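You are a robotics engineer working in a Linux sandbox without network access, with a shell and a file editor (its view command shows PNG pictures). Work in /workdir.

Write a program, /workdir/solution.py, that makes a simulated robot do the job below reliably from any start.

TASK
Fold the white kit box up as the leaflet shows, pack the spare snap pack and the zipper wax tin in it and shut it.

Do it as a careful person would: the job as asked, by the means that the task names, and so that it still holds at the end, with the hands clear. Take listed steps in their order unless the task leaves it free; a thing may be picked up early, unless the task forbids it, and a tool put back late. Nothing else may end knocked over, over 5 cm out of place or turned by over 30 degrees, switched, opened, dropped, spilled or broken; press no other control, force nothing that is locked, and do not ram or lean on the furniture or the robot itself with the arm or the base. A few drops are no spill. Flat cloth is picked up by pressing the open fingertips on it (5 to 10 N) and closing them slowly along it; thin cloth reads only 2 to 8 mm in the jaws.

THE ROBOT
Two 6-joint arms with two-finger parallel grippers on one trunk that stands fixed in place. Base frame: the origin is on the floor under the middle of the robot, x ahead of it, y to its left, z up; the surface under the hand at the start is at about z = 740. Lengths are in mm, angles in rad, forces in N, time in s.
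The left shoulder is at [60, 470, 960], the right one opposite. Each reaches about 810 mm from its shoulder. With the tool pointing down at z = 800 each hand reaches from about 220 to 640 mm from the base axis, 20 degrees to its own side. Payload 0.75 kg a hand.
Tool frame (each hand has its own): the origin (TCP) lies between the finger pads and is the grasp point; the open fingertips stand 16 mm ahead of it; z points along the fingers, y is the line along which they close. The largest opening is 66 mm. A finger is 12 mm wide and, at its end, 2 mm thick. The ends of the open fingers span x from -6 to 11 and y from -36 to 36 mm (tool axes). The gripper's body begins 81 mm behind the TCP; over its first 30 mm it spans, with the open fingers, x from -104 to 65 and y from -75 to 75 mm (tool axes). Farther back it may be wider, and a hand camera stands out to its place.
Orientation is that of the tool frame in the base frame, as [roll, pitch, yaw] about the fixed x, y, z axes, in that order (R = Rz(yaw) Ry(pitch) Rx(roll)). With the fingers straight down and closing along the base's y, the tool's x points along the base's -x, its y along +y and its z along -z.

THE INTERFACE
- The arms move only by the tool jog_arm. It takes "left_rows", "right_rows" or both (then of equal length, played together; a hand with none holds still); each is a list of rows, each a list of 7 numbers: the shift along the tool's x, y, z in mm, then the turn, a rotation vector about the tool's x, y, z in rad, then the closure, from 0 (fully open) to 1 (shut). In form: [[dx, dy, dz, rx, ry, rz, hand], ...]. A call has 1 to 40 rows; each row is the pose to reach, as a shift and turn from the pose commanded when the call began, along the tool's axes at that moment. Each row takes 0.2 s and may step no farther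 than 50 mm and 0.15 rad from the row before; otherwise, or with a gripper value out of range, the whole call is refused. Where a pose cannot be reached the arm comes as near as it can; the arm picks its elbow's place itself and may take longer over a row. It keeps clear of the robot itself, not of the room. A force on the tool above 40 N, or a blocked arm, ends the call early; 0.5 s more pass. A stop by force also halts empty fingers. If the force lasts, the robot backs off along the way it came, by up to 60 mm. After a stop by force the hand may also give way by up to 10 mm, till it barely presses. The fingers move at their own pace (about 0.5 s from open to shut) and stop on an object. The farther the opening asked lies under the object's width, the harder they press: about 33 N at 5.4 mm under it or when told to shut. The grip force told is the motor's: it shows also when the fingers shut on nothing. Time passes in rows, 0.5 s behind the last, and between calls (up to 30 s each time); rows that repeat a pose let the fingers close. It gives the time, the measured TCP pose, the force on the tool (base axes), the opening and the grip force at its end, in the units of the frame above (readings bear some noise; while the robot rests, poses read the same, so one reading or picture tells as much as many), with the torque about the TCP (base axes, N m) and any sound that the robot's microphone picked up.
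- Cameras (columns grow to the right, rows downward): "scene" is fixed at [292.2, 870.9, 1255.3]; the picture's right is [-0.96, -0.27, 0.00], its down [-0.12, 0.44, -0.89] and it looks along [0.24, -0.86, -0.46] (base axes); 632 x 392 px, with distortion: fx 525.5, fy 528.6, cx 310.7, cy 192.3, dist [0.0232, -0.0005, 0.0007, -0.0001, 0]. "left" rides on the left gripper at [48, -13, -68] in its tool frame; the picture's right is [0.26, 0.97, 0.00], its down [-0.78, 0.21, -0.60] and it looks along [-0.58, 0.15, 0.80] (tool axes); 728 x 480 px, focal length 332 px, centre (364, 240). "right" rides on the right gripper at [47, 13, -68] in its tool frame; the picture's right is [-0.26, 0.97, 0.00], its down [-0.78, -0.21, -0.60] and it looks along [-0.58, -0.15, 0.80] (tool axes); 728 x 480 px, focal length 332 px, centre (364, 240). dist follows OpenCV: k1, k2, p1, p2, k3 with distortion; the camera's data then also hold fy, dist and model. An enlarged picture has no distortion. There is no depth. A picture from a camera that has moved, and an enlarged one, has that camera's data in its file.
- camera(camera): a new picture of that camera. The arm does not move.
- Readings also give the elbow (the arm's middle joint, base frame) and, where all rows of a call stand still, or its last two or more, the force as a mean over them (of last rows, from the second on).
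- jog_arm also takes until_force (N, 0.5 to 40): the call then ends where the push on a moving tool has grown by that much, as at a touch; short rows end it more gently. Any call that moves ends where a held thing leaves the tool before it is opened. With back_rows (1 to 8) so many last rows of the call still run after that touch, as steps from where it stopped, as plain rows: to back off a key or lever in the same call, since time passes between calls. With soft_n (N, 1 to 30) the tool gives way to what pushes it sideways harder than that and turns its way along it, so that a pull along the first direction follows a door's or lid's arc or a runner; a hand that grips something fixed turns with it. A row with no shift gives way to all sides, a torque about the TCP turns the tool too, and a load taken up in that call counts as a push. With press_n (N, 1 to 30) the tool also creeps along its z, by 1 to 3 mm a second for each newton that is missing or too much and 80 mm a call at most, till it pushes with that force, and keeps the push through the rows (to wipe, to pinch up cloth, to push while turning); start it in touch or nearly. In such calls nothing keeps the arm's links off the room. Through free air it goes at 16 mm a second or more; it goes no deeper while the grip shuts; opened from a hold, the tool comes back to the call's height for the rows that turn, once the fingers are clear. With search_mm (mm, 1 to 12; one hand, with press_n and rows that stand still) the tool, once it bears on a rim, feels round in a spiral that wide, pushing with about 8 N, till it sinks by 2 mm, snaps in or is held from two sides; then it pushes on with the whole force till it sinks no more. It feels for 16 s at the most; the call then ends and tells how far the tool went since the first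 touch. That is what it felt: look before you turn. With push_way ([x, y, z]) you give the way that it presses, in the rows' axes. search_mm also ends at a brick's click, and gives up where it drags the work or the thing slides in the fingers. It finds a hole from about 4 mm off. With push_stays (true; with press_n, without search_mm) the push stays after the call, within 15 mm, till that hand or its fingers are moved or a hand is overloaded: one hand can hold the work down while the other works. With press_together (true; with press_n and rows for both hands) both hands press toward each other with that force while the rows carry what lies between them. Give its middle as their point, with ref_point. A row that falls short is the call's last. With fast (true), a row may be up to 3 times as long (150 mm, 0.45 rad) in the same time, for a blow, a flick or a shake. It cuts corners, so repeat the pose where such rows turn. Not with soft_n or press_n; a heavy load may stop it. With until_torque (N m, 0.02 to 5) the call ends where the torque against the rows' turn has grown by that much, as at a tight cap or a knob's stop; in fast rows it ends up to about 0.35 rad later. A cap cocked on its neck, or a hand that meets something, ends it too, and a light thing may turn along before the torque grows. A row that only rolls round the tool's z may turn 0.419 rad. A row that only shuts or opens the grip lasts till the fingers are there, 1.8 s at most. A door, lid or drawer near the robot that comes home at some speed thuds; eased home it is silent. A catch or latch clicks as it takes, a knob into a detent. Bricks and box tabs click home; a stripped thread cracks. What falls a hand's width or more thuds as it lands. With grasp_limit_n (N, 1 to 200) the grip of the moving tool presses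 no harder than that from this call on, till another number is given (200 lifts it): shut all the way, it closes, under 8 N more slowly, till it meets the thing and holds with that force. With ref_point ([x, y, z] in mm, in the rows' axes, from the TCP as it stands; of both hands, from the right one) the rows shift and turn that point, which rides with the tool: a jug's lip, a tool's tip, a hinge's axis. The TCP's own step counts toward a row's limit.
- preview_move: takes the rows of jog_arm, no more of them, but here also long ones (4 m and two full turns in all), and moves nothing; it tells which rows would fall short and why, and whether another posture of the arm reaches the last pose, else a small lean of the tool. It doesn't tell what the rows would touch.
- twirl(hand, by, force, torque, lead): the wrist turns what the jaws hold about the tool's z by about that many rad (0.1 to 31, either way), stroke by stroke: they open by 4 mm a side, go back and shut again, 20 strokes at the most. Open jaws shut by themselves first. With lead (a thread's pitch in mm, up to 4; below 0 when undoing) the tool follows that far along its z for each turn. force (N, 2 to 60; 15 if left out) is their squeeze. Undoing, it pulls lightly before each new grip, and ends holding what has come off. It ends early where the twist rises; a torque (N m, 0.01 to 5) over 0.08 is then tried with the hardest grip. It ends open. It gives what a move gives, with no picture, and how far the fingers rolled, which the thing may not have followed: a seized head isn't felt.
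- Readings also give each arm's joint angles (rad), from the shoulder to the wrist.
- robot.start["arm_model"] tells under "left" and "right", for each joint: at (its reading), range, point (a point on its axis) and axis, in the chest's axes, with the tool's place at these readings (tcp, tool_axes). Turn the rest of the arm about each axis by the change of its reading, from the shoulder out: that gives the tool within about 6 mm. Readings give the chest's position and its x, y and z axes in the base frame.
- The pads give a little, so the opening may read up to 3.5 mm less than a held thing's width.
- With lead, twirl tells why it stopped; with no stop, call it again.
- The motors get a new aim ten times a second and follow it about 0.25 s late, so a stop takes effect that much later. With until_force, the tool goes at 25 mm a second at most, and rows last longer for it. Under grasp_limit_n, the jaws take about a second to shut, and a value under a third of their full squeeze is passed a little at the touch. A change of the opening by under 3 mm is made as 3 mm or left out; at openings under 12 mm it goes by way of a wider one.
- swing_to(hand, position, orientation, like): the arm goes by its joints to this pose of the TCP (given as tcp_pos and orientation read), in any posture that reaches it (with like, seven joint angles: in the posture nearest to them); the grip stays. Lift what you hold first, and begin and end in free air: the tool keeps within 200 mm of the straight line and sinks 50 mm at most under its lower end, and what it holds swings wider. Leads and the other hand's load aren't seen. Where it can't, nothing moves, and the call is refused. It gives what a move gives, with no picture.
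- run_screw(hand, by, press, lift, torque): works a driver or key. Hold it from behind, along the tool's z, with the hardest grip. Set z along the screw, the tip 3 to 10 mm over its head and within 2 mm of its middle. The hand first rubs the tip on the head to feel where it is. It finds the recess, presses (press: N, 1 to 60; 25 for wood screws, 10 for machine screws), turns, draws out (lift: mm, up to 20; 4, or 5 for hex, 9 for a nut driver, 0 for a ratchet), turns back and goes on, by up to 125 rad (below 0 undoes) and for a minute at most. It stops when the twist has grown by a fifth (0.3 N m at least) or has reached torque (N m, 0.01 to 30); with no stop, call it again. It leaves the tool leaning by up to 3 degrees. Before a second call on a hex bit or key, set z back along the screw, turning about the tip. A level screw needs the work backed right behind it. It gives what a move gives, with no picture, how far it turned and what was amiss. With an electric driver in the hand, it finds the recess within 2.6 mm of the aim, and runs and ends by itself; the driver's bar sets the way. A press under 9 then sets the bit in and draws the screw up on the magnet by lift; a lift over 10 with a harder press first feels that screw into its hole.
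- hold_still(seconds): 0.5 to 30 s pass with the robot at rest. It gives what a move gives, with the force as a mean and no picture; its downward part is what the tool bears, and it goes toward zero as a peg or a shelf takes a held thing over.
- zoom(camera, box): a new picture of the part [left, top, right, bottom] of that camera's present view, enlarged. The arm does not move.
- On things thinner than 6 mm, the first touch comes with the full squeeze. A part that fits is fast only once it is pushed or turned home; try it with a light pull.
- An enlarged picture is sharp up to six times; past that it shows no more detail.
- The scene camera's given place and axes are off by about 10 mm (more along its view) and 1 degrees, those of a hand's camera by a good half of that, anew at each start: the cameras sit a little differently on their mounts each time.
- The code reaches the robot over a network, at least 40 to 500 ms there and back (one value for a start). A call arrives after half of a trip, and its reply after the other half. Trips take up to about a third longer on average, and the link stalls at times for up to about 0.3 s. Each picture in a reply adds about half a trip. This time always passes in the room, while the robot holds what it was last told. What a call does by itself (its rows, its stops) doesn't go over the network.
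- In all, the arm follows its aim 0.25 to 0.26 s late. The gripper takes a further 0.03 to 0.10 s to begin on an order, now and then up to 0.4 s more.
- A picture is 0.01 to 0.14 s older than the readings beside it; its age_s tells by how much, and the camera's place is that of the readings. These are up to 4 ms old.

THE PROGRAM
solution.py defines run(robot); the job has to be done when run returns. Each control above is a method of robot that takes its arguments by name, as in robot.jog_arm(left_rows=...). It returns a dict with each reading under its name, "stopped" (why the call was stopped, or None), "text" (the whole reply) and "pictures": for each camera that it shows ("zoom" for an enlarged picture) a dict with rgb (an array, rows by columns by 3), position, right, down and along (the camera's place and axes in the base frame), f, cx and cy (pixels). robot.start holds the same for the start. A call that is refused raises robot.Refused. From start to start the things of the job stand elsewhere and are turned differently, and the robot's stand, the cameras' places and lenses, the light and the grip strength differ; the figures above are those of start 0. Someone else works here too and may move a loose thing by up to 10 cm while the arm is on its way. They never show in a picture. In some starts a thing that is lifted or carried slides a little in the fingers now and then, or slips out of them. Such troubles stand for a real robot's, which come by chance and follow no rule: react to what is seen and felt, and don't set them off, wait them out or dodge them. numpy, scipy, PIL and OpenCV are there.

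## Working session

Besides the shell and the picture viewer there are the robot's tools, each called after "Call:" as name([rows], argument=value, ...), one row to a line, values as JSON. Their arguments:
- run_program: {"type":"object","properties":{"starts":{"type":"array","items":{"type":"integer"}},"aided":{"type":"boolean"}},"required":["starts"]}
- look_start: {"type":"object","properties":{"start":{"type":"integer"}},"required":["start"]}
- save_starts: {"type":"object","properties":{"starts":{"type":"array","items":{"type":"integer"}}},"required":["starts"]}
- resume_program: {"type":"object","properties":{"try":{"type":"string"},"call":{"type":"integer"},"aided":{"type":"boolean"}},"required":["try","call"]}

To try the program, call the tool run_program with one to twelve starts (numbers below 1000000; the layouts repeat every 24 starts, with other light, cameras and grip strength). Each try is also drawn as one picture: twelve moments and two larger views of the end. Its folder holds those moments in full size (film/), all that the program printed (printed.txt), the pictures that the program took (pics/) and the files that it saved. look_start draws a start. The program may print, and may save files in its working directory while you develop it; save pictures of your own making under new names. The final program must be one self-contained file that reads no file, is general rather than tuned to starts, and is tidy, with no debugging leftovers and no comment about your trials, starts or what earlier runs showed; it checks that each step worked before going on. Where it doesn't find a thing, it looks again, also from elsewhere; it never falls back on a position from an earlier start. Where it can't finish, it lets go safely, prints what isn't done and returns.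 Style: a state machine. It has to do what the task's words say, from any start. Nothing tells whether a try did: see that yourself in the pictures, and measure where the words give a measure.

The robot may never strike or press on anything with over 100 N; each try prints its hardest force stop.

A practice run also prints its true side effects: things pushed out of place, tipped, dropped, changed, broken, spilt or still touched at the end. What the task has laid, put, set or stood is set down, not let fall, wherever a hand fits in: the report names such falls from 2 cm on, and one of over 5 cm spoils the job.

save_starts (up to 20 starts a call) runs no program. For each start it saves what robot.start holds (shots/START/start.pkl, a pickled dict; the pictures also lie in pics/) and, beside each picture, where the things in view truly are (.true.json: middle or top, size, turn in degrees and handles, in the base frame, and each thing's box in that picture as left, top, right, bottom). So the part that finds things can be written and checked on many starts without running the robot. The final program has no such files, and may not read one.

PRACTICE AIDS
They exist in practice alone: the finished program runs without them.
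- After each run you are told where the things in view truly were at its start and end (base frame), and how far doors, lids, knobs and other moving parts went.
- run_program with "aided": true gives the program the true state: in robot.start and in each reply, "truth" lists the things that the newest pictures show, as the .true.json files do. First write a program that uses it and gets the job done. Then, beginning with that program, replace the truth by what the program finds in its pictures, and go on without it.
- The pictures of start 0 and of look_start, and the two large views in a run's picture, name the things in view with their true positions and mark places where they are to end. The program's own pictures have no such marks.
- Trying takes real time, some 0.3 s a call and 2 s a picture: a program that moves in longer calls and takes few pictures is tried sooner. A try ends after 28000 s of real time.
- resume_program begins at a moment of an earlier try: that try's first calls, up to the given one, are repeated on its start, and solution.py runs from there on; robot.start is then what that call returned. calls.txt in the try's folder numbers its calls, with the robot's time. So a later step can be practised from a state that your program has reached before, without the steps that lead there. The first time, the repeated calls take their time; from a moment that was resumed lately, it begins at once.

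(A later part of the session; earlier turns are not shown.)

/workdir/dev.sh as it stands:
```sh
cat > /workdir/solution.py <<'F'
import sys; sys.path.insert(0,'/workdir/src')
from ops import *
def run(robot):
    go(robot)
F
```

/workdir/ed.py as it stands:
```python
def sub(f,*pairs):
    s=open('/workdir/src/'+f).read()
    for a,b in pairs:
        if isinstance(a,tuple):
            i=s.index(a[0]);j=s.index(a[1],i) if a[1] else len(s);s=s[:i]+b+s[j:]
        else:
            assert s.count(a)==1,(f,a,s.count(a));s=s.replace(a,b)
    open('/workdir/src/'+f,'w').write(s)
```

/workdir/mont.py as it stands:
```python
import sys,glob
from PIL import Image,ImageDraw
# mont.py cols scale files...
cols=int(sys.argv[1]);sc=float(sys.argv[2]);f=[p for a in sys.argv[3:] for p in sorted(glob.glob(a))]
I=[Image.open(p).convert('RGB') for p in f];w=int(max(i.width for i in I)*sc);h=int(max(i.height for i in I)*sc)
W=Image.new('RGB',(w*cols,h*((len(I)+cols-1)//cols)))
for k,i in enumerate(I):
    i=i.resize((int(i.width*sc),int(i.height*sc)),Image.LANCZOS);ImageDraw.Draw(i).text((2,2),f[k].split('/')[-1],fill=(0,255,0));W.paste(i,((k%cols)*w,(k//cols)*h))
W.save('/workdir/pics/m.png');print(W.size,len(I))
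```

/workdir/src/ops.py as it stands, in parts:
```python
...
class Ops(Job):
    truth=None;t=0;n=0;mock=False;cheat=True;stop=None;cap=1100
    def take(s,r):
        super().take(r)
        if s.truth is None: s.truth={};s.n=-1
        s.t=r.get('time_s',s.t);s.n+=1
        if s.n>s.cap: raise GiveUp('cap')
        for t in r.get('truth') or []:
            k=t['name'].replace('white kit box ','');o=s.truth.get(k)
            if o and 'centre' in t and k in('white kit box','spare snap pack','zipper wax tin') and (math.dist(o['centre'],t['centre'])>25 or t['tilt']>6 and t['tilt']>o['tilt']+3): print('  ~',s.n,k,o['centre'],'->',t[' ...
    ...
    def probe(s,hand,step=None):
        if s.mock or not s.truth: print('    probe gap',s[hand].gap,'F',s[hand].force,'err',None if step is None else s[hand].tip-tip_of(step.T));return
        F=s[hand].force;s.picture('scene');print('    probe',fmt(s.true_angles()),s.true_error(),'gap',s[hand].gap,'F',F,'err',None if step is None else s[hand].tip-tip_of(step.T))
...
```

View /workdir/pics/m.png

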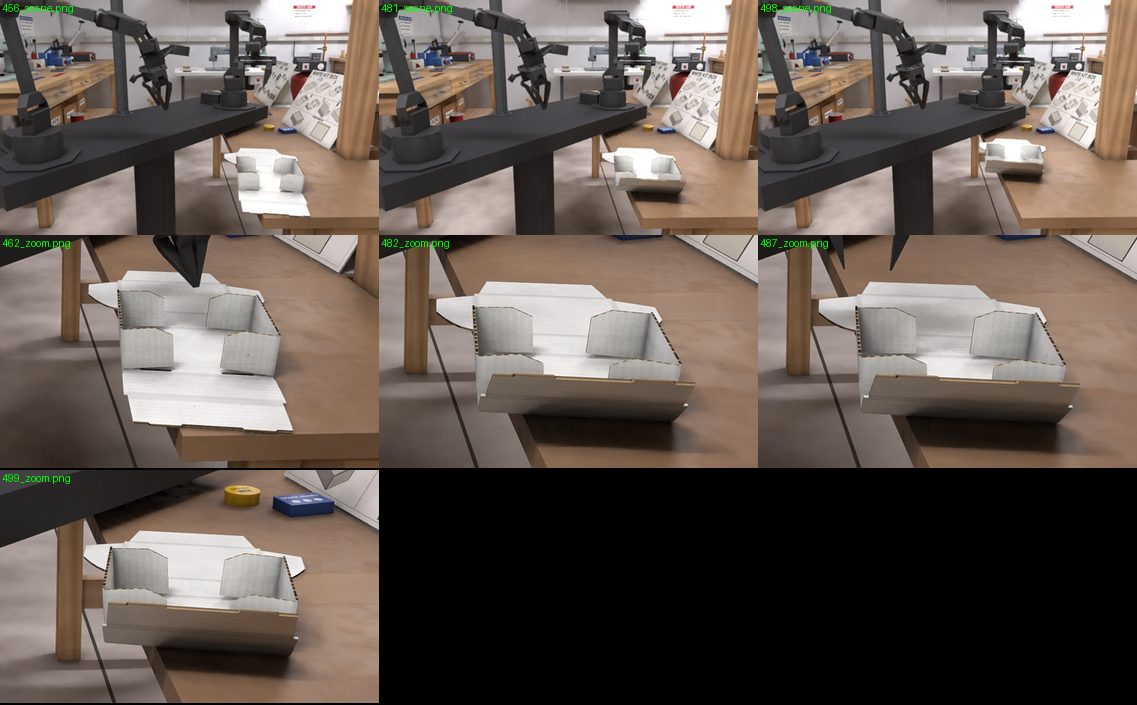

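```bash
cd /workdir && python mont.py 2 0.8 'runs/080_start480014/pics/504_zoom.png' 'runs/080_start480014/pics/515_scene.png' 'runs/080_start480014/pics/517_left.png' 'runs/080_start480014/pics/500_left.png'; sed -n 120,227p src/motion.py
```

```text
(1164, 768) 4
            q = q + np.cross(directions, tip_of(step.T) - points) @ step.push / STIFFNESS
        return q - self.offset

    def lead(self, steps):
        """Commands that make the tool pass through the steps."""
        last = self.loaded(self.step)
        lag = wrap(last - joints(self.hand, self.aim.T))
        self.way = np.zeros(6)
        commands = []
        for step in steps:
            q = self.loaded(step)
            change = wrap(q - last)
            moved = np.abs(change) > 0.0015
            self.way[moved] = np.sign(change[moved])
            last = np.where(moved, q, last)
            ahead, back = trailing(self.hand, step.T)
            lag = np.where(self.way > 0, ahead, np.where(self.way < 0, back, lag))
            commands.append(Step(forward(self.hand, q - lag), step.gap))
        self.push = steps[-1].push
        return commands

    def relearn(self):
        """After a move through free air, the reading tells where the command must lie."""
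        ahead, back = trailing(self.hand, self.told)
        lag = np.clip(wrap(self.q - joints(self.hand, self.aim.T)), ahead, back)
        lag = np.where(self.way > 0, ahead, np.where(self.way < 0, back, lag))
        self.aim = Step(forward(self.hand, self.q - lag), self.aim.gap)


def between(paths, mm, rad):
    """Fills in equally long lists of steps so that no hand goes farther than mm or rad at a time."""
    filled = {hand: [] for hand in paths}
    for i in range(1, len(next(iter(paths.values())))):
        count = 1
        for path in paths.values():
            a, b = path[i - 1], path[i]
            D = inv(a.T) @ b.T
            count = max(count, math.ceil(np.linalg.norm(D[:3, 3]) / mm), math.ceil(np.linalg.norm(b.push - a.push) / 4),
                        math.ceil(np.linalg.norm(rotvec(D[:3, :3])) / rad))
        for hand, path in paths.items():
            filled[hand] += [path[i - 1].toward(path[i], (k + 1) / count) for k in range(count)]
    return filled


class Arms:
    def __init__(self, robot):
        self.robot = robot
        self.arm = {hand: Arm(hand, robot.start) for hand in HANDS}
        self.clicks = 0
        self.take(robot.start)

    def __getitem__(self, hand):
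        return self.arm[hand]

    def take(self, reply):
        self.reply = reply
        self.clicks += sum(line.count("click") for line in reply.get("text", "").splitlines() if line.startswith("heard"))
        for hand, arm in self.arm.items():
            if hand + "_tcp_pos" in reply:
                arm.read(reply)
        return reply

    def send(self, commands, **options):
        """Plays commands; returns False if the robot stopped early or ended short of them."""
        commands = between({hand: [self[hand].aim] + path for hand, path in commands.items()}, 48, 0.145)
        for first in range(0, len(next(iter(commands.values()))), 40):
            rows = {}
            for hand, path in commands.items():
                rows[hand + "_rows"] = []
                for step in path[first:first + 40]:
                    D = inv(self[hand].aim.T) @ step.T
                    row = [*D[:3, 3], *rotvec(D[:3, :3]), np.clip(1 - step.gap / OPEN, 0, 1)]
                    rows[hand + "_rows"].append([float(value) for value in row])
            self.take(self.robot.jog_arm(**rows, **options))
            for hand, path in commands.items():
                self[hand].aim = path[:first + 40][-1]
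            if self.reply["stopped"] or "out of reach" in self.reply["text"] and any(self[hand].astray() for hand in commands):
                for hand in commands:
                    self[hand].aim, self[hand].push = Step(self[hand].told, self[hand].aim.gap), np.zeros(3)
                return False
        return True

    def move(self, speed, free=False, **paths):
        """Moves the tools through their lists of steps, at speed in mm/s; free says that they end touching nothing."""
        paths = {hand: [self[hand].step] + path for hand, path in paths.items()}
        wanted = between(paths, speed * 0.2, min(0.12, 0.02 + speed * 0.001))
        done = self.send({hand: self[hand].lead(path) for hand, path in wanted.items()})
        if done and free:
            for hand in paths:
                self[hand].relearn()
        return done

    def place(self, speed, within=1.5, **paths):
        """A move through free air that is corrected until the fingertips are read at their goal."""
        done = self.move(speed, True, **paths)
        for _ in range(2):
            paths = {hand: path[-1:] for hand, path in paths.items()
                     if np.linalg.norm(self[hand].tip - tip_of(path[-1].T)) > within}
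            if not done or not paths:
                break
            done = self.move(speed, True, **paths)
        return done

    def grip(self, hand, gap, **options):
        return self.send({hand: [Step(self[hand].aim.T, gap)]}, **options)

    def wait(self, seconds):
        self.take(self.robot.hold_still(seconds=seconds))
```

View /workdir/pics/m.png

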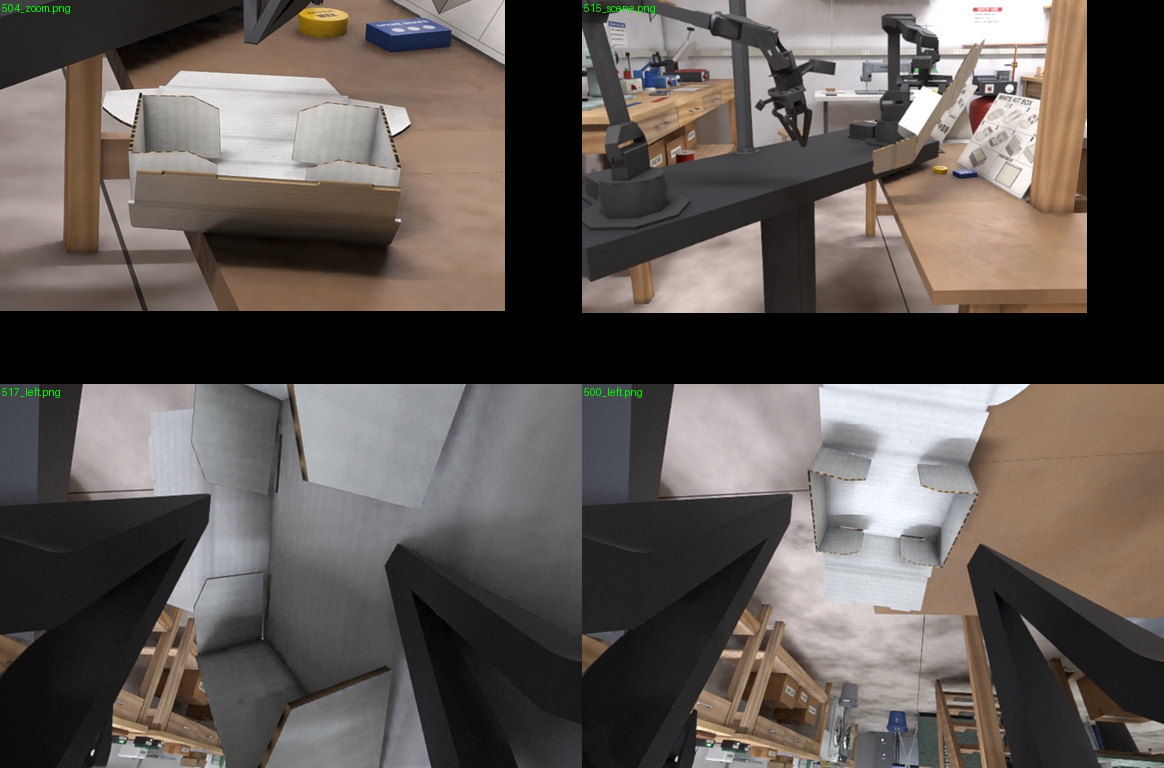

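```bash
cd /workdir && R=runs/080_start480018/pics; ls $R | grep png | awk -F_ '$1>=544 && $1<600' | tr '\n' ' '; python mont.py 3 0.6 $R/544_scene.png $R/546_left.png $R/547_right.png $R/550_zoom.png $R/561_scene.png $R/563_left.png $R/567_zoom.png $R/57[0-9]_scene.png
```

```text
544_scene.png 545_zoom.png 546_left.png 547_right.png 550_zoom.png 561_scene.png 562_zoom.png 563_left.png 564_right.png 567_zoom.png 572_scene.png 573_zoom.png 574_left.png 575_right.png 576_left.png 577_right.png 578_zoom.png 579_left.png 580_right.png 585_scene.png 586_zoom.png 587_left.png 588_right.png 593_scene.png 594_zoom.png 595_left.png 596_right.png (1308, 864) 8
```

View /workdir/pics/m.png

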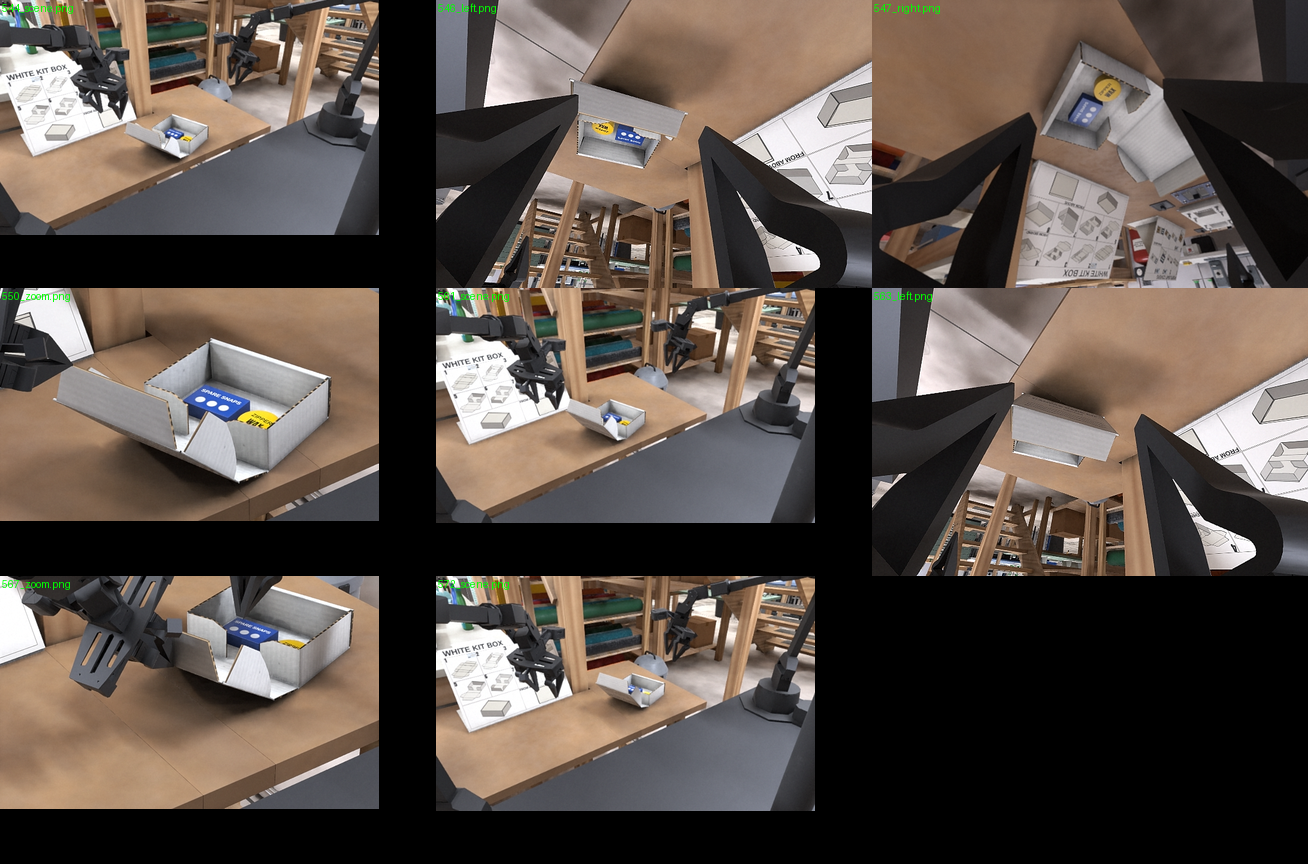

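```bash
cd /workdir && python - <<'E'
from ed import sub
sub('ops.py',("if s.mock or not s.truth: print(","if s.mock or not s.truth or not s.probing: print("),("truth=None;t=0;","probing=False;truth=None;t=0;"))
E
sh dev.sh; cat solution.py; cat brief.py | head -30
```

```text
import sys; sys.path.insert(0,'/workdir/src')
from ops import *
def run(robot):
    go(robot)
import sys,re,os
for d in sys.argv[1:]:
    f=d+'/log.txt' if os.path.exists(d+'/log.txt') else d+'/printed.txt'
    out=[];prev={}
    for l in open(f):
        l=l.rstrip()
        if l.startswith('#--'):
            m=re.match(r'#-- (.*) (\d+) call (\d+)',l);w=re.sub(r"folding |[(),' ]|packing the |the ",'',m[1])[:10];out.append(f"| {w}"+(f'#{m[2]}' if m[2]!='1' else '')+f'@{m[3]}')
        elif l.startswith('#inject'): out.append('{'+l[8:50]+'}')
        elif l.startswith(('#carry','#slide','#fetch','#search')): out.append(l.split()[0][1:].upper())
        elif l.startswith('While'): out.append('<'+l.split(': ',1)[1][:60]+'>')
        elif l.startswith('look'):
            A=dict(re.findall(r'([a-z+-]+)=(-?\d+)',l.split('est:')[0]));A.pop('t');ch=[f'{k}={v}' for k,v in A.items() if abs(int(v)-int(prev.get(k,0)))>3];prev|=A
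            out+=ch
            if 'est:' in l:
                E=dict(re.findall(r'([a-z+-]+)=(-?\d+)',l.split('est:')[1]));out+=[f'(est {k}={v})' for k,v in E.items() if abs(int(v)-int(prev.get(k,v)))>4]
            m=re.search(r'fit ([\d.]+)',l)
            if m and float(m[1])<.6: out.append('fit'+m[1])
        elif l.startswith('  !'): out.append('!'+l.split("['")[-1].split('["')[-1][:38].replace('heard: ',''))
        elif l.startswith('  ~') and 'white' in l: out.append('~box')
        elif l.startswith(('END','Not done','Trace')): out.append(l[:200])
    print(d[5:],' '.join(out)[:int(os.environ.get('W',1500))])
```

Call:
run_program(starts=[480004,480014,480018], aided=true)

```text
start 480004: the program ran to its end; ended at 1373 s after 625 calls; force stops 0; side effects: none; picture: runs/081_start480004/film.png
truly, at the start (base frame, mm): white kit box middle [414.0, 115.0, 741.0], turned 136.0 degrees; spare snap pack middle [574.0, -359.0, 749.0], turned -75.0 degrees; white kit box inside top [413.0, 113.0, 743.0], turned 136.0 degrees; zipper wax tin middle [341.0, -245.0, 749.0], turned -121.0 degrees; white kit box back wall middle [349.0, 47.0, 741.0], turned to -0.0 degrees (shut 90.0, open 0.0); white kit box right back ear middle [268.0, 127.0, 741.0], turned to 0.0 degrees (shut 90.0, open 0.0); white kit box lid middle [287.0, -18.0, 741.0], turned to -0.0 degrees (shut 90.0, open 0.0); white kit box left back ear middle [432.0, -31.0, 741.0], turned to 0.0 degrees (shut 90.0, open 0.0); white kit box right side middle [332.0, 194.0, 741.0], turned to 0.0 degrees (shut 90.0, open 0.0); white kit box right lid wing middle [211.0, 51.0, 741.0], turned to 0.0 degrees (shut 90.0, open 0.0); white kit box left side middle [497.0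, 35.0, 741.0], turned to -0.0 degrees (shut 90.0, open 0.0); white kit box left lid wing middle [359.0, -91.0, 741.0], turned to 0.0 degrees (shut 90.0, open 0.0); white kit box front wall middle [480.0, 183.0, 741.0], turned to -0.0 degrees (shut 90.0, open 0.0); white kit box lid flap middle [229.0, -78.0, 741.0], turned to 0.0 degrees (shut 90.0, open 0.0); white kit box right front ear middle [396.0, 260.0, 741.0], turned to -0.0 degrees (shut 90.0, open 0.0); white kit box wall top middle [501.0, 205.0, 741.0], turned to -0.0 degrees (shut 90.0, open 0.0)
truly, at the end (base frame, mm): white kit box middle [391.0, -62.0, 741.0], turned 22.0 degrees; white kit box wall top middle [415.0, -121.0, 797.0], turned to 89.5 degrees (shut 90.0, open 0.0); white kit box left side middle [311.0, -94.0, 769.0], turned to 89.8 degrees (shut 90.0, open 0.0); white kit box left lid wing middle [316.0, -87.0, 773.0], turned to 97.7 degrees (shut 90.0, open 0.0); white kit box front wall middle [416.0, -125.0, 769.0], turned to 89.5 degrees (shut 90.0, open 0.0); white kit box inner wall middle [413.0, -118.0, 769.0], turned to 89.7 degrees (shut 90.0, open 0.0); white kit box lid flap middle [412.0, -114.0, 767.0], turned to 84.6 degrees (shut 90.0, open 0.0); white kit box lid middle [389.0, -56.0, 793.0], turned to 95.1 degrees (shut 90.0, open 0.0); white kit box back wall middle [367.0, 1.0, 769.0], turned to 87.9 degrees (shut 90.0, open 0.0); white kit box right side middle [472.0, -31.0, 769.0], turned to 90.0 degrees (shut 90.0, open 0.0); kit box leaflet middle [714.0, 191.0, 873.0], turned -86.0 degrees; blue window panel middle [385.0, 565.0, 753.0], turned -90.0 degrees
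truly, parts that move: white kit box back wall turns from 90 (shut) to 0 (open) degrees: -0 at the start, -1 to 90.5 on the way, 87.9 at the end; white kit box right back ear turns from 90 (shut) to 0 (open) degrees: 0 at the start, -50.1 to 163.6 on the way, 89.5 at the end; white kit box lid turns from 90 (shut) to 0 (open) degrees: -0 at the start, -0.3 to 95.2 on the way, 95.1 at the end; white kit box left back ear turns from 90 (shut) to 0 (open) degrees: 0 at the start, -27.4 to 159.8 on the way, 89.5 at the end; white kit box right side turns from 90 (shut) to 0 (open) degrees: 0 at the start, 0 to 152.5 on the way, 90 at the end; white kit box right lid wing turns from 90 (shut) to 0 (open) degrees: 0 at the start, 0 to 165.3 on the way, 97.1 at the end; white kit box left side turns from 90 (shut) to 0 (open) degrees: -0 at the start, -0 to 146.2 on the way, 89.8 at the end; white kit box left lid wing turns from 90 (shut) to 0 (open) degrees: 0 at the start, 0 to 166.5 on the way, 97.7 at the end

start 480014: the program ran to its end; ended at 1789 s after 853 calls; force stops 0; side effects: none; picture: runs/081_start480014/film.png
truly, at the start (base frame, mm): white kit box middle [416.0, 293.0, 741.0], turned 67.0 degrees; spare snap pack middle [585.0, 110.0, 749.0], turned -9.0 degrees; white kit box inside top [414.0, 294.0, 743.0], turned 67.0 degrees; zipper wax tin middle [437.0, 85.0, 749.0], turned -76.0 degrees; kit box leaflet middle [440.0, 625.0, 873.0], turned -38.0 degrees; white kit box right back ear middle [374.0, 434.0, 741.0], turned to 0.0 degrees (shut 90.0, open 0.0); white kit box right lid wing middle [283.0, 459.0, 741.0], turned to 0.0 degrees (shut 90.0, open 0.0); white kit box right side middle [460.0, 399.0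, 741.0], turned to 0.0 degrees (shut 90.0, open 0.0); white kit box back wall middle [329.0, 330.0, 741.0], turned to -0.0 degrees (shut 90.0, open 0.0); white kit box lid middle [247.0, 364.0, 741.0], turned to 0.0 degrees (shut 90.0, open 0.0); white kit box lid flap middle [169.0, 396.0, 741.0], turned to 0.0 degrees (shut 90.0, open 0.0); white kit box right front ear middle [545.0, 363.0, 741.0], turned to -0.0 degrees (shut 90.0, open 0.0); white kit box left lid wing middle [205.0, 270.0, 741.0], turned to 0.0 degrees (shut 90.0, open 0.0); white kit box left back ear middle [287.0, 224.0, 741.0], turned to 0.0 degrees (shut 90.0, open 0.0); white kit box front wall middle [503.0, 257.0, 741.0], turned to -0.0 degrees (shut 90.0, open 0.0); white kit box left side middle [372.0, 188.0, 741.0], turned to 0.0 degrees (shut 90.0, open 0.0)
truly, at the end (base frame, mm): white kit box middle [509.0, 54.0, 741.0], turned -156.0 degrees; white kit box wall top middle [483.0, 112.0, 797.0], turned to 85.3 degrees (shut 90.0, open 0.0); white kit box right front ear middle [431.0, 89.0, 769.0], turned to 89.6 degrees (shut 90.0, open 0.0); white kit box front wall middle [482.0, 115.0, 769.0], turned to 89.5 degrees (shut 90.0, open 0.0); white kit box inner wall middle [485.0, 108.0, 770.0], turned to 93.9 degrees (shut 90.0, open 0.0); white kit box right side middle [429.0, 19.0, 769.0], turned to 89.8 degrees (shut 90.0, open 0.0); white kit box left front ear middle [535.0, 135.0, 769.0], turned to 89.6 degrees (shut 90.0, open 0.0); white kit box right lid wing middle [438.0, 17.0, 773.0], turned to 98.8 degrees (shut 90.0, open 0.0); white kit box lid middle [511.0, 47.0, 793.0], turned to 95.2 degrees (shut 90.0, open 0.0); white kit box right back ear middle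 [482.0, -27.0, 769.0], turned to 89.6 degrees (shut 90.0, open 0.0); white kit box left lid wing middle [585.0, 81.0, 773.0], turned to 93.5 degrees (shut 90.0, open 0.0); white kit box left side middle [588.0, 88.0, 769.0], turned to 89.8 degrees (shut 90.0, open 0.0); white kit box back wall middle [536.0, -8.0, 769.0], turned to 87.9 degrees (shut 90.0, open 0.0)
truly, parts that move: white kit box right back ear turns from 90 (shut) to 0 (open) degrees: 0 at the start, -27.9 to 160.8 on the way, 89.6 at the end; white kit box right lid wing turns from 90 (shut) to 0 (open) degrees: 0 at the start, 0 to 169.5 on the way, 98.8 at the end; white kit box right side turns from 90 (shut) to 0 (open) degrees: 0 at the start, 0 to 146.5 on the way, 89.8 at the end; white kit box back wall turns from 90 (shut) to 0 (open) degrees: -0 at the start, -4.2 to 90.6 on the way, 87.9 at the end; white kit box lid turns from 90 (shut) to 0 (open) degrees: 0 at the start, -0.1 to 95.2 on the way, 95.2 at the end; white kit box lid flap turns from 90 (shut) to 0 (open) degrees: 0 at the start, 0 to 116 on the way, 84.6 at the end; white kit box right front ear turns from 90 (shut) to 0 (open) degrees: -0 at the start, -48.7 to 158.6 on the way, 89.6 at the end; white kit box left lid wing turns from 90 (shut) to 0 (open) degrees: 0 at the start, 0 to 159.9 on the way, 93.5 at the end

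start 480018: the program ran to its end; ended at 1130 s after 556 calls; force stops 0; side effects: none; picture: runs/081_start480018/film.png
truly, at the start (base frame, mm): white kit box middle [465.0, 27.0, 741.0], turned 9.0 degrees; spare snap pack middle [661.0, -192.0, 749.0], turned 100.0 degrees; white kit box inside top [464.0, 29.0, 743.0], turned 9.0 degrees; zipper wax tin middle [526.0, -216.0, 749.0], turned 169.0 degrees; white kit box left back ear middle [338.0, 101.0, 741.0], turned to 0.0 degrees (shut 90.0, open 0.0); white kit box left lid wing middle [335.0, 195.0, 741.0], turned to 0.0 degrees (shut 90.0, open 0.0); white kit box left side middle [352.0, 9.0, 741.0], turned to 0.0 degrees (shut 90.0, open 0.0); white kit box back wall middle [450.0, 120.0, 741.0], turned to -0.0 degrees (shut 90.0, open 0.0); white kit box lid middle [437.0, 208.0, 741.0], turned to 0.0 degrees (shut 90.0, open 0.0); white kit box lid flap middle [424.0, 291.0, 741.0], turned to 0.0 degrees (shut 90.0, open 0.0); white kit box left front ear middle [366.0, -82.0, 741.0], turned to -0.0 degrees (shut 90.0, open 0.0); white kit box right lid wing middle [537.0, 227.0, 741.0], turned to 0.0 degrees (shut 90.0, open 0.0); white kit box right back ear middle [563.0, 136.0, 741.0], turned to 0.0 degrees (shut 90.0, open 0.0); white kit box front wall middle [479.0, -66.0, 741.0], turned to -0.0 degrees (shut 90.0, open 0.0); white kit box right side middle [577.0, 44.0, 741.0], turned to 0.0 degrees (shut 90.0, open 0.0); white kit box wall top middle [484.0, -97.0, 741.0], turned to -0.0 degrees (shut 90.0, open 0.0)
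truly, at the end (base frame, mm): white kit box middle [436.0, -64.0, 741.0], turned 21.0 degrees; white kit box wall top middle [459.0, -123.0, 797.0], turned to 88.3 degrees (shut 90.0, open 0.0); white kit box left lid wing middle [360.0, -89.0, 773.0], turned to 96.2 degrees (shut 90.0, open 0.0); white kit box left side middle [355.0, -95.0, 769.0], turned to 89.6 degrees (shut 90.0, open 0.0); white kit box front wall middle [460.0, -126.0, 769.0], turned to 89.5 degrees (shut 90.0, open 0.0); white kit box inner wall middle [457.0, -119.0, 770.0], turned to 90.9 degrees (shut 90.0, open 0.0); white kit box lid middle [434.0, -59.0, 794.0], turned to 93.2 degrees (shut 90.0, open 0.0); white kit box lid flap middle [456.0, -116.0, 768.0], turned to 86.9 degrees (shut 90.0, open 0.0); white kit box left back ear middle [359.0, -25.0, 769.0], turned to 89.6 degrees (shut 90.0, open 0.0); white kit box back wall middle [412.0, -1.0, 769.0], turned to 89.5 degrees (shut 90.0, open 0.0); white kit box right side middle [517.0, -32.0, 769.0], turned to 89.6 degrees (shut 90.0, open 0.0)
truly, parts that move: white kit box left back ear turns from 90 (shut) to 0 (open) degrees: 0 at the start, -40.1 to 158.2 on the way, 89.6 at the end; white kit box left lid wing turns from 90 (shut) to 0 (open) degrees: 0 at the start, 0 to 164.8 on the way, 96.2 at the end; white kit box left side turns from 90 (shut) to 0 (open) degrees: 0 at the start, 0 to 149.9 on the way, 89.6 at the end; white kit box back wall turns from 90 (shut) to 0 (open) degrees: -0 at the start, -2.8 to 90.5 on the way, 89.5 at the end; white kit box lid turns from 90 (shut) to 0 (open) degrees: 0 at the start, -0.1 to 93.2 on the way, 93.2 at the end; white kit box lid flap turns from 90 (shut) to 0 (open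) degrees: 0 at the start, 0 to 108.8 on the way, 86.9 at the end; white kit box left front ear turns from 90 (shut) to 0 (open) degrees: -0 at the start, -40.2 to 159.4 on the way, 89.6 at the end; white kit box right lid wing turns from 90 (shut) to 0 (open) degrees: 0 at the start, 0 to 163.2 on the way, 95 at the end
```

```bash
cd /workdir; W=2600 python brief.py runs/081_*; grep -h "misfits" runs/081_*/log.txt
```

```text
081_start480004 | findingbox@0 | side-1@37 SLIDE fit0.08 SLIDE fit0.13 SLIDE SLIDE s-=86 e--=-12 e-+=-12 | side1@127 CARRY s+=89 e+-=-24 e++=-24 | ear-11@170 e-+=92 | ear-1-1@195 e--=93 | ear11@223 s+=85 e++=94 | ear1-1@249 e+-=94 | front@276 CARRY CARRY s+=89 front=44 | rollingfro@335 !click, click'] front=90 top=80 inner=100 | lockingits@362 top=90 inner=90 | wing-1@375 CARRY w-=98 | wing1@416 w+=4 | wing1#2@440 w+=98 | flap@466 CARRY flap=64 | back@507 back=39 flap=60 | takingzipp@531 | drawingspa@552 FETCH | takingspar@570 | loweringli@595 | tuckingfla@602 back=90 lid=58 lid=95 flap=85 END done
081_start480014 | findingbox@0 | side-1@35 | takingzipp@35 | takingspar@61 <the spare snap pack is not in the fingers.> | gettingonw@70 | side-1#2@78 SLIDE fit0.13 SLIDE SLIDE s-=86 e--=-12 e-+=-12 | side1@152 CARRY s+=83 e+-=-5 e++=-5 | side1#2@193 s+=87 e+-=-13 e++=-13 | ear-11@219 CARRY e-+=94 | ear-1-1@262 CARRY e+-=-23 (est e+-=-12) e--=93 (est e+-=-12) | ear11@305 CARRY e+-=-16 !right hand out of reach, approached as <a finger was stopped.> | gettingonw@333 !left hand out of reach, approached as  e++=39 | ear11#2@342 !right hand out of reach, approached as !right hand out of reach, approached as e++=95 | ear1-1@369 CARRY e+-=92 | front@410 CARRY front=43 | rollingfro@453 CARRY !click, click'] front=90 top=79 inner=100 | lockingits@499 top=87 inner=92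 | wing-1@514 CARRY w-=94 | wing1@553 CARRY CARRY w+=100 | flap@612 flap=51 | back@635 CARRY back=41 | takingzipp#2@677 CARRY CARRY | takingspar#2@733 <no hand can take the spare snap pack to its place.> | gettingonw@738 | drawingspa@746 FETCH | takingspar#3@757 | loweringli@784 CARRY | tuckingfla@811 back=91 lid=60 | tuckingfla#2@824 back=86 lid=69 flap=40 (est back=71) (est lid=80) (est flap=95) lid=95 flap=85 (est lid=90) (est flap=60) END done
081_start480018 | findingbox@0 | side-1@36 SLIDE fit0.12 s-=87 e--=-19 e-+=-19 | side1@81 CARRY s+=87 e+-=-16 e++=-16 | ear-11@122 e-+=93 | ear-1-1@148 e--=94 | ear11@173 e++=93 | ear1-1@200 e+-=94 | front@227 CARRY front=45 | rollingfro@269 !click, click'] front=90 top=80 inner=99 | lockingits@296 top=88 inner=91 | wing-1@310 CARRY w-=97 | wing1@349 w+=96 | flap@372 CARRY flap=58 | back@413 back=39 | takingzipp@436 | drawingspa@458 FETCH | takingspar@476 !stopped in row 5 (right hand): the hel <the spare snap pack is not in the fingers.> | gettingonw@488 | takingspar#2@496 | loweringli@520 | tuckingfla@531 back=90 lid=54 fit0.51 fit0.53 lid=93 flap=87 END done
misfits [0.1 1.9 1.3 2.3 1.9 1.4 1.2 1.5 1.8 0.7 0.8] room -0.6 259 346
misfits [0.4 2.3 2.2 2.  2.1 2.1 2.2 2.4 1.4 2.6 0.7] room 46.1 314 331
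misfits [0.1 1.3 1.4 1.9 1.  2.5 2.1 1.  3.1 1.1 1.2] room -0.9 311 334
```

```bash
cd /workdir && cat src/sight.py src/calib.py
```

```text
from motion import *
from card import *
from scipy.ndimage import map_coordinates
from scipy.optimize import least_squares
# ---8<---
# ---------------------------------------------------------------- pictures

MOUNT = {hand: pose(axes([-0.5766, e * 0.1527, 0.8026], x=[e * 0.256, 0.9666, 0]), [47.6, -e * 12.65, -67])
         for hand, e in zip(HANDS, (1, -1))}
FINGER_OUTLINE = np.array([[16.2, 9.2, -14], [8.15, 2, 16], [8.15, 0, 16], [-1.25, -0.2, 16], [-12.4, 3, -14]])


class View:
    """A picture without distortion. told is its camera's pose as the robot gave it, eye the best one known."""

    def __init__(self, picture, camera, tool=None):
        self.camera, self.tool = camera, tool
        self.focus = np.array([picture["f"], picture.get("fy", picture["f"])], float)
        self.centre = np.array([picture["cx"], picture["cy"]], float)
        self.rgb = np.asarray(picture["rgb"])
        if picture.get("dist") is not None:
            lens = np.array([[self.focus[0], 0, self.centre[0]], [0, self.focus[1], self.centre[1]], [0, 0, 1]])
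            self.rgb = cv2.undistort(self.rgb, lens, np.array(picture["dist"], float))
        R = Rotation.from_matrix(np.column_stack([picture["right"], picture["down"], picture["along"]])).as_matrix()
        self.eye = self.told = pose(R, picture["position"])
        self.size = np.array(self.rgb.shape[1::-1])
        self.smooth = cv2.GaussianBlur(self.rgb.astype("f4"), (0, 0), 0.8)
        self.white = np.percentile(self.smooth[..., 2], 92)
        dark = (self.smooth.max(-1) < 0.33 * self.white).astype("u1")
        self.hidden = cv2.dilate(cv2.morphologyEx(dark, cv2.MORPH_OPEN, np.ones((9, 9))), np.ones((9, 9)))
        red, _, blue = self.smooth.transpose(2, 0, 1)
        self.pallor = (blue - 0.6 * red * np.median((blue / (red + 1))[blue >= self.white])) / (0.4 * self.white)
        self.shade = np.where(self.hidden, np.nan, self.pallor)

    def project(self, points):
        q = apply(inv(self.eye), points)
        return np.where(q[..., 2:] > 20, self.centre + self.focus * q[..., :2] / np.maximum(q[..., 2:], 20), -1e4)

    def holds(self, pixels, margin=3):
        return ((pixels > margin) & (pixels < self.size - 1 - margin)).all(-1)

    def colours(self, points):
        """The colours seen at a grid of points, and which of them lie in the picture."""
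        pixels = self.project(points).astype("f4")
        return cv2.remap(self.smooth, pixels[..., 0], pixels[..., 1], cv2.INTER_LINEAR), self.holds(pixels)


def grid(xs, ys, z):
    return lift(np.stack(np.meshgrid(xs, ys, indexing="ij"), -1), z)


def skew(v):
    return np.array([[0, -v[2], v[1]], [v[2], 0, -v[0]], [-v[1], v[0], 0]])


def spread(arm, mm, rad):
    """Covariance of a shift and turn about the origin, for a doubt of mm and rad about the point at arm."""
    carry = np.block([[np.eye(3), skew(arm)], [np.zeros((3, 3)), np.eye(3)]])
    return carry @ np.diag(np.r_[np.ones(3) * mm, np.ones(3) * rad] ** 2) @ carry.T


def nudged(T, step):
    return pose(rot(step[3:6]) @ T[:3, :3], T[:3, 3] + step[:3])


def offset(A, B):
    """The shift and turn that take pose B to pose A."""
    return np.r_[A[:3, 3] - B[:3, 3], rotvec(A[:3, :3] @ B[:3, :3].T)]


def find_edges(view, shade, points, along, outward, reach):
    """Looks across model edges, up to reach pixels, for the steepest fall of shade toward their outside.

    Gives where one was found, how many pixels off it is, and the pixels that a shift of each point is worth.
    """
    pixels = view.project(points)
    tangent = view.project(points + 0.1 * along) - pixels
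    normal = np.column_stack([tangent[:, 1], -tangent[:, 0]]) / (np.linalg.norm(tangent, axis=1)[:, None] + 1e-9)
    normal *= np.sign((normal * (view.project(points + 0.1 * outward) - pixels)).sum(1))[:, None]
    steps = np.arange(-reach - 2, reach + 2.1, 0.5)
    lines = (pixels[:, None] + normal[:, None] * steps[:, None]).transpose(2, 0, 1)[::-1]
    profile = map_coordinates(shade, lines, order=1, cval=np.nan)
    fall, steps = np.nan_to_num(profile[:, :-4] - profile[:, 4:]), steps[2:-2]
    rows = np.arange(len(points))
    best = np.argmax(fall * np.exp(-0.5 * (steps / (0.8 * reach)) ** 2), 1).clip(1, len(steps) - 2)
    for _ in range(2):
        best = (best - 1 + np.argmax([fall[rows, best + k] for k in (-1, 0, 1)], 0)).clip(1, len(steps) - 2)
    before, peak, after = (fall[rows, best + k] for k in (-1, 0, 1))
    off = steps[best] + 0.5 * (0.5 * (before - after) / np.minimum(before - 2 * peak + after, -1e-6)).clip(-1, 1)
    q = apply(inv(view.eye), points)
    depth = np.maximum(q[:, 2:], 20)
    worth = np.column_stack([normal, -(normal * q[:, :2]).sum(1) / depth[:, 0]]) * view.focus[0] / depth
    seen = view.holds(pixels) & np.isfinite(profile[:, len(steps) // 2 + 2])
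    return seen, seen & (peak > 0.11) & (before > 0) & (after > 0), off, worth @ view.eye[:3, :3].T


def robust_step(J, off, reach, prior, gone):
    """The step that best explains the offsets, given the prior information and the way gone so far."""
    step, noise = np.zeros(len(gone)), max(reach, 3) / 2
    for _ in range(8):
        weight = 1 / (1 + ((off - J @ step) / (0.4 * noise)) ** 2) ** 2 / noise ** 2
        information = J.T @ (J * weight[:, None])
        step = np.linalg.solve(information + prior, J.T @ (weight * off) - prior @ gone)
    return step, information


def edge_samples():
    """Points along all edges of the panels, as rows of panel index, u, v, direction and outward normal."""
    rows = []
    outlines = [(k, SIDES[name]) for k, name in enumerate(PANELS)]
    for k, (corners, lengths, along, normal) in outlines + [(0, sides_of(slot)) for slot in SLOTS]:
        for corner, length, t, n in zip(corners, lengths, along, normal):
            rows += [[k, *(corner + t * d), *t, *n] for d in np.arange(2, length - 1.9, 3.5)]
    return np.array(rows)


SAMPLES = edge_samples()
IN_SLOT = (SAMPLES[:, 0] == 0) & (np.abs(SAMPLES[:, 1:3]) < [66, 63]).all(1)
CUT = ~np.any([within(name, SAMPLES[:, 1:3] + 0.5 * SAMPLES[:, 5:7]) for name in PANELS], 0)


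def outline_of(box, eye):
    """Edge points of the box where the eye should see white card end: at the background, or at a brown cut edge."""
    frames = box.frames()
    owner = SAMPLES[:, 0].astype(int)
    T = np.array(list(frames.values()))[owner]
    middle, along, outward = (np.einsum("nij,nj->ni", T[:, :3, :2], SAMPLES[:, k:k + 2]) for k in (1, 3, 5))
    middle += T[:, :3, 3]
    sight = (eye - middle) / np.linalg.norm(eye - middle, axis=1)[:, None]
    front = T[:, :3, 2] * np.sign((sight * T[:, :3, 2]).sum(1))[:, None]
    near, far = middle + HALF_CARD * front, middle - HALF_CARD * front
    index, beyond = first_hit(frames, eye, np.vstack([near - outward, near + 0.6 * outward, near + 2 * outward, far - front]))
    (inside, next_to, outside, behind), beyond = index.reshape(4, -1), beyond.reshape(4, -1)
    brown = CUT & ((sight * outward).sum(1) > 0.45) & (beyond[1] > 0)
    first = (inside == owner) & (IN_SLOT & (box.angles["top"] < 45) | brown | (next_to < 0) & (outside < 0))
    second = brown & (behind >= 0) & (beyond[3] > 4)
    return (frames, np.r_[owner[first], owner[second]], np.vstack([near[first], far[second]]),
            np.vstack([along[first], along[second]]), np.vstack([outward[first], front[second]]))


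def edges_in(view, box, mm):
    """The box's outline in a view, matched to the edges within mm of it. Offsets count in thirds of that reach."""
    frames, owner, points, along, outward = outline_of(box, view.eye[:3, 3])
    reach = max(3, mm * view.focus[0] / np.linalg.norm(box.T[:3, 3] - view.eye[:3, 3]))
    seen, found, off, worth = find_edges(view, view.shade, points, along, outward, reach)
    return frames, owner[seen], points[seen], found[seen], off[seen] * 3 / reach, worth[seen] * 3 / reach


class Fit:
    """Fits the box to the edges in some views.

    doubt is the covariance of its pose, loose that of creases in degrees, and shake that of a camera's aim in rad.
    """

    def __init__(self, views, box, doubt, loose=None, mm=25, shake=1e-5):
        loose, views = loose or {}, [copy.copy(view) for view in views]
        aims = 6 + len(loose)
        prior = np.diag(np.r_[np.zeros(6), [(d * RAD) ** -2 for d in loose.values()], [shake ** -2] * 3 * len(views)])
        prior[:6, :6] = np.linalg.inv(doubt)
        moved = [[k for k, name in enumerate(PANELS) if name in carried_by(crease)] for crease in loose]
        gone = np.zeros(len(prior))
        for mm in [mm * 0.72 ** k for k in range(12) if mm * 0.72 ** k > 2] + [2, 2]:
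            rows, offsets, matched = [], [], []
            for k, view in enumerate(views):
                frames, owner, points, found, off, worth = edges_in(view, box, mm)
                J = np.zeros((len(points), len(prior)))
                J[:, :6] = np.hstack([worth, np.cross(points - box.T[:3, 3], worth)])
                for column, (crease, panels) in enumerate(zip(loose, moved), 6):
                    T, (_, point, axis, _) = frames[crease], PANELS[crease]
                    swing = np.cross(T[:3, :2] @ axis, points - apply(T, lift(point)))
                    J[:, column] = (worth * swing).sum(1) * np.isin(owner, panels)
                J[:, aims + 3 * k:aims + 3 * k + 3] = np.cross(worth, points - view.eye[:3, 3])
                rows.append(J[found])
                offsets.append(off[found])
                matched.append(found & (np.abs(off) < 1.5))
            step, self.information = robust_step(np.vstack(rows), np.concatenate(offsets), 3, prior, gone)
            gone += step
            box = Box(nudged(box.T, step), box.angles | {c: box.angles[c] + d / RAD for c, d in zip(loose, step[6:])})
            for view, turn in zip(views, step[aims:].reshape(-1, 3)):
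                view.eye = nudged(view.eye, np.r_[np.zeros(3), turn])
        self.views, self.box = views, box
        self.count, self.expected = np.concatenate(matched).sum(), sum(map(len, matched))
        self.share = self.count / (self.expected + 1)


def agreement(views, box):
    """The edge points that are seen where the box should have them, less a share of those that are not."""
    score = 0.0
    for view in views:
        _, _, _, found, off, _ = edges_in(view, box, 3)
        score += (1.6 * found * np.exp(-0.5 * (off / 1.5) ** 2) - 0.6).sum()
    return score


def fit_fingers(views, gap):
    """Where a hand's fingers show up in its camera: the tool's pose as seen, and the information on it."""
    view = copy.copy(views[0])
    view.eye = MOUNT[view.camera]
    shade = -np.percentile([v.smooth.mean(-1) / v.white for v in views], 80, axis=0)
    points, along, outward = [], [], []
    for s in (-1, 1):
        corners = (FINGER_OUTLINE + Y * gap / 2) * [1, s, 1]
        for a, b in zip(corners, corners[1:]):
            for d in np.arange(1, np.linalg.norm(b - a) - 0.9, 1.2):
                points.append(a + unit(b - a) * d)
                along.append(unit(b - a))
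                outward.append(unit(points[-1] - (corners[0] + corners[-1] + 2 * corners[2] + corners[3]) / 5))
    points, along, outward = map(np.array, (points, along, outward))
    T, gone, prior = np.eye(4), np.zeros(6), np.linalg.inv(spread(view.eye[:3, 3], 7, 0.007))
    for reach in (70, 55, 40, 28, 18, 12, 8, 5, 3, 3):
        seen, found, off, worth = find_edges(view, shade, apply(T, points), along, outward, reach)
        J = np.hstack([worth, np.cross(apply(T, points) - T[:3, 3], worth)])
        step, information = robust_step(J[found], off[found], reach, prior, gone)
        T, gone = nudged(T, step), gone + step
    return T, information, (found & (np.abs(off) < 2)).mean()


def search_box(view, box, reach, turn):
    """Likely places of the box, up to reach mm and turn degrees from its given one, by its shape as seen on the table."""
    cell, half = 5.0, 80
    xs, ys = (middle + np.arange(-reach - half * cell, reach + half * cell + 1, cell) for middle in box.T[:2, 3])
    colours, seen = view.colours(grid(xs, ys, TABLE))
    seen &= colours.max(-1) > 0.2 * view.white
    pale = np.log(colours[..., 2] + 10) * 2 - np.log(colours[..., 0] + 10)
    wood = seen & (colours[..., 0] > 1.25 * colours[..., 2])
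    pale = np.where(seen, (pale - np.median(pale[wood if wood.any() else seen])).clip(0, 0.9), 0.4).astype("f4")
    eye, found = view.eye[:3, 3], []
    for yaw in box.yaw + np.arange(-turn, turn, 6):
        card = np.zeros((2 * half + 1,) * 2, "u1")
        for name, T in Box.at(*box.T[:2, 3], yaw, box.angles).frames().items():
            corners = apply(T, lift(SIDES[name][0]))
            shadow = eye + (corners - eye) * ((TABLE - eye[2]) / (corners[:, 2:] - eye[2])) - box.T[:3, 3]
            cv2.fillConvexPoly(card, np.round(shadow[:, 1::-1] / cell + half).astype("i4"), 1)
        rim = cv2.dilate(card, np.ones((9, 9))) - card
        border = card - cv2.erode(card, np.ones((9, 9)))
        shape = 0.5 * card / card.sum() + 0.5 * border / border.sum() - rim / rim.sum()
        score = cv2.matchTemplate(pale, shape.astype("f4"), cv2.TM_CCORR)
        i, j = np.unravel_index(score.argmax(), score.shape)
        found.append((score.max(), xs[i + half], ys[j + half], yaw))
    peaks = [b for a, b, c in zip(found[-1:] + found, found, found[1:] + found) if b[0] >= max(a[0], c[0])]
    return [Box.at(*place, box.angles) for _, *place in sorted(peaks, reverse=True)]


# The angles that each kind of crease can come to rest at.
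RANGES = {"side": (0, 110), "ear": (-45, 120), "front": (0, 92), "top": (0, 100), "inner": (0, 105), "wing": (0, 125),
          "flap": (0, 115), "back": (0, 92), "lid": (0, 100)}
ON_TABLE = np.diag([20, 20, 0.3, 0.002, 0.002, 0.1]) ** 2


def kind(name):
    return name if isinstance(name, str) else name[0]


def track(views, guesses, creases):
    """Fits the box near the best of the guesses. The given creases may be at any angle, the others have hardly changed."""
    def fit(box, mm):
        loose = {crease: 1.5 for crease, angle in box.angles.items() if angle and crease not in ("top", "inner")}
        found = Fit(views, box, ON_TABLE, loose | dict.fromkeys(creases, 6), mm, 0.003)
        return agreement(found.views, found.box), found
    score, best = max((fit(box, 20) for box in guesses), key=lambda option: option[0])
    for crease in creases * min(2, len(creases)):
        angles = np.arange(*RANGES[kind(crease)], 3.0)
        others = [best.box.bent({crease: angle}) for angle in angles if abs(angle - best.box.angles[crease]) > 8]
        rough, other = max(((agreement(best.views, box), box) for box in others), key=lambda option: option[0])
        if rough > score - 15:
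            more, found = fit(other, 6)
            if more > score + 20:
                score, best = more, found
    return best


def find_again(views, box):
    """The best fit of a box that is not where it was thought to be."""
    guesses = [guess for view in views for guess in search_box(view, box, 250, 85)[:3]]
    fits = [Fit(views, guess, ON_TABLE * 4, mm=30, shake=0.003) for guess in guesses]
    return max(fits, key=lambda fit: fit.count * fit.share)
from sight import *
# ---8<---
# ---------------------------------------------------------------- calibration

JOINT_DOUBT = np.array([0.018, 0.018, 0.022, 0.04, 0.04, 0.04])
MOUNT_DOUBT = np.array([6, 6, 6, 0.006, 0.006, 0.006])
SCENE_DOUBT = np.array([12, 12, 12, 0.018, 0.018, 0.018])
PLACE_DOUBT = np.array([300, 300, 60])


def whitener(information, extra):
    weak = np.diag([1e-4] * 3 + [1.0] * 3)
    return np.linalg.cholesky(np.linalg.inv(np.linalg.inv(information[:6, :6] + weak) + extra)).T


class Calibration:
    """Finds the joints' offsets and the cameras' true places from views of the flat blank and of the fingers."""

    def __init__(self, scene):
        self.scene = scene.told
        self.doubt = np.concatenate([JOINT_DOUBT, MOUNT_DOUBT] * 2 + [SCENE_DOUBT])
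        self.errors = np.zeros(30)
        self.fits, self.fingers = [], {}

    def offsets(self, hand, errors=None):
        """The errors of a hand's joint readings and of its camera's mount."""
        errors = self.errors if errors is None else errors
        return errors[:24].reshape(2, 2, 6)[HANDS.index(hand)]

    def eye(self, view, errors=None):
        errors = self.errors if errors is None else errors
        if view.camera == "scene":
            return nudged(self.scene, errors[24:30]) @ inv(self.scene) @ view.told
        joint, mount = self.offsets(view.camera, errors)
        return forward(view.camera, view.tool + joint) @ nudged(MOUNT[view.camera], mount)

    def solve(self, box):
        """Uses the fits, which all show the blank lying near the given place, and gives its true place."""
        views = [fit.views[0] for fit in self.fits]
        weights = [whitener(fit.information, spread(view.eye[:3, 3] - fit.box.T[:3, 3], 0.8, 0.003)
                            * (0.02 if view.camera == "scene" else 1)) for fit, view in zip(self.fits, views)]
        fingers = [(hand, T, whitener(information, spread(np.zeros(3), 0.5, 0.02)))
                   for hand, (T, information) in self.fingers.items()]
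        guess = np.r_[box.T[:2, 3], box.yaw]

        def misfit(x):
            errors, T = x[:30] * self.doubt, Box.at(*(guess + x[30:] * PLACE_DOUBT)).T
            parts = [x]
            for fit, view, W in zip(self.fits, views, weights):
                parts.append(W @ offset(view.eye @ inv(self.eye(view, errors)) @ T, fit.box.T))
            for hand, seen, W in fingers:
                parts.append(W @ offset(MOUNT[hand] @ inv(nudged(MOUNT[hand], self.offsets(hand, errors)[1])), seen))
            return np.concatenate(parts)
        x = least_squares(misfit, np.r_[self.errors / self.doubt, np.zeros(3)], method="lm").x
        result = least_squares(misfit, x, loss="soft_l1", f_scale=2, max_nfev=6)
        self.errors = result.x[:30] * self.doubt
        self.misfits = np.linalg.norm(result.fun[33:].reshape(-1, 6), axis=1)
        return Box.at(*(guess + result.x[30:] * PLACE_DOUBT))
```

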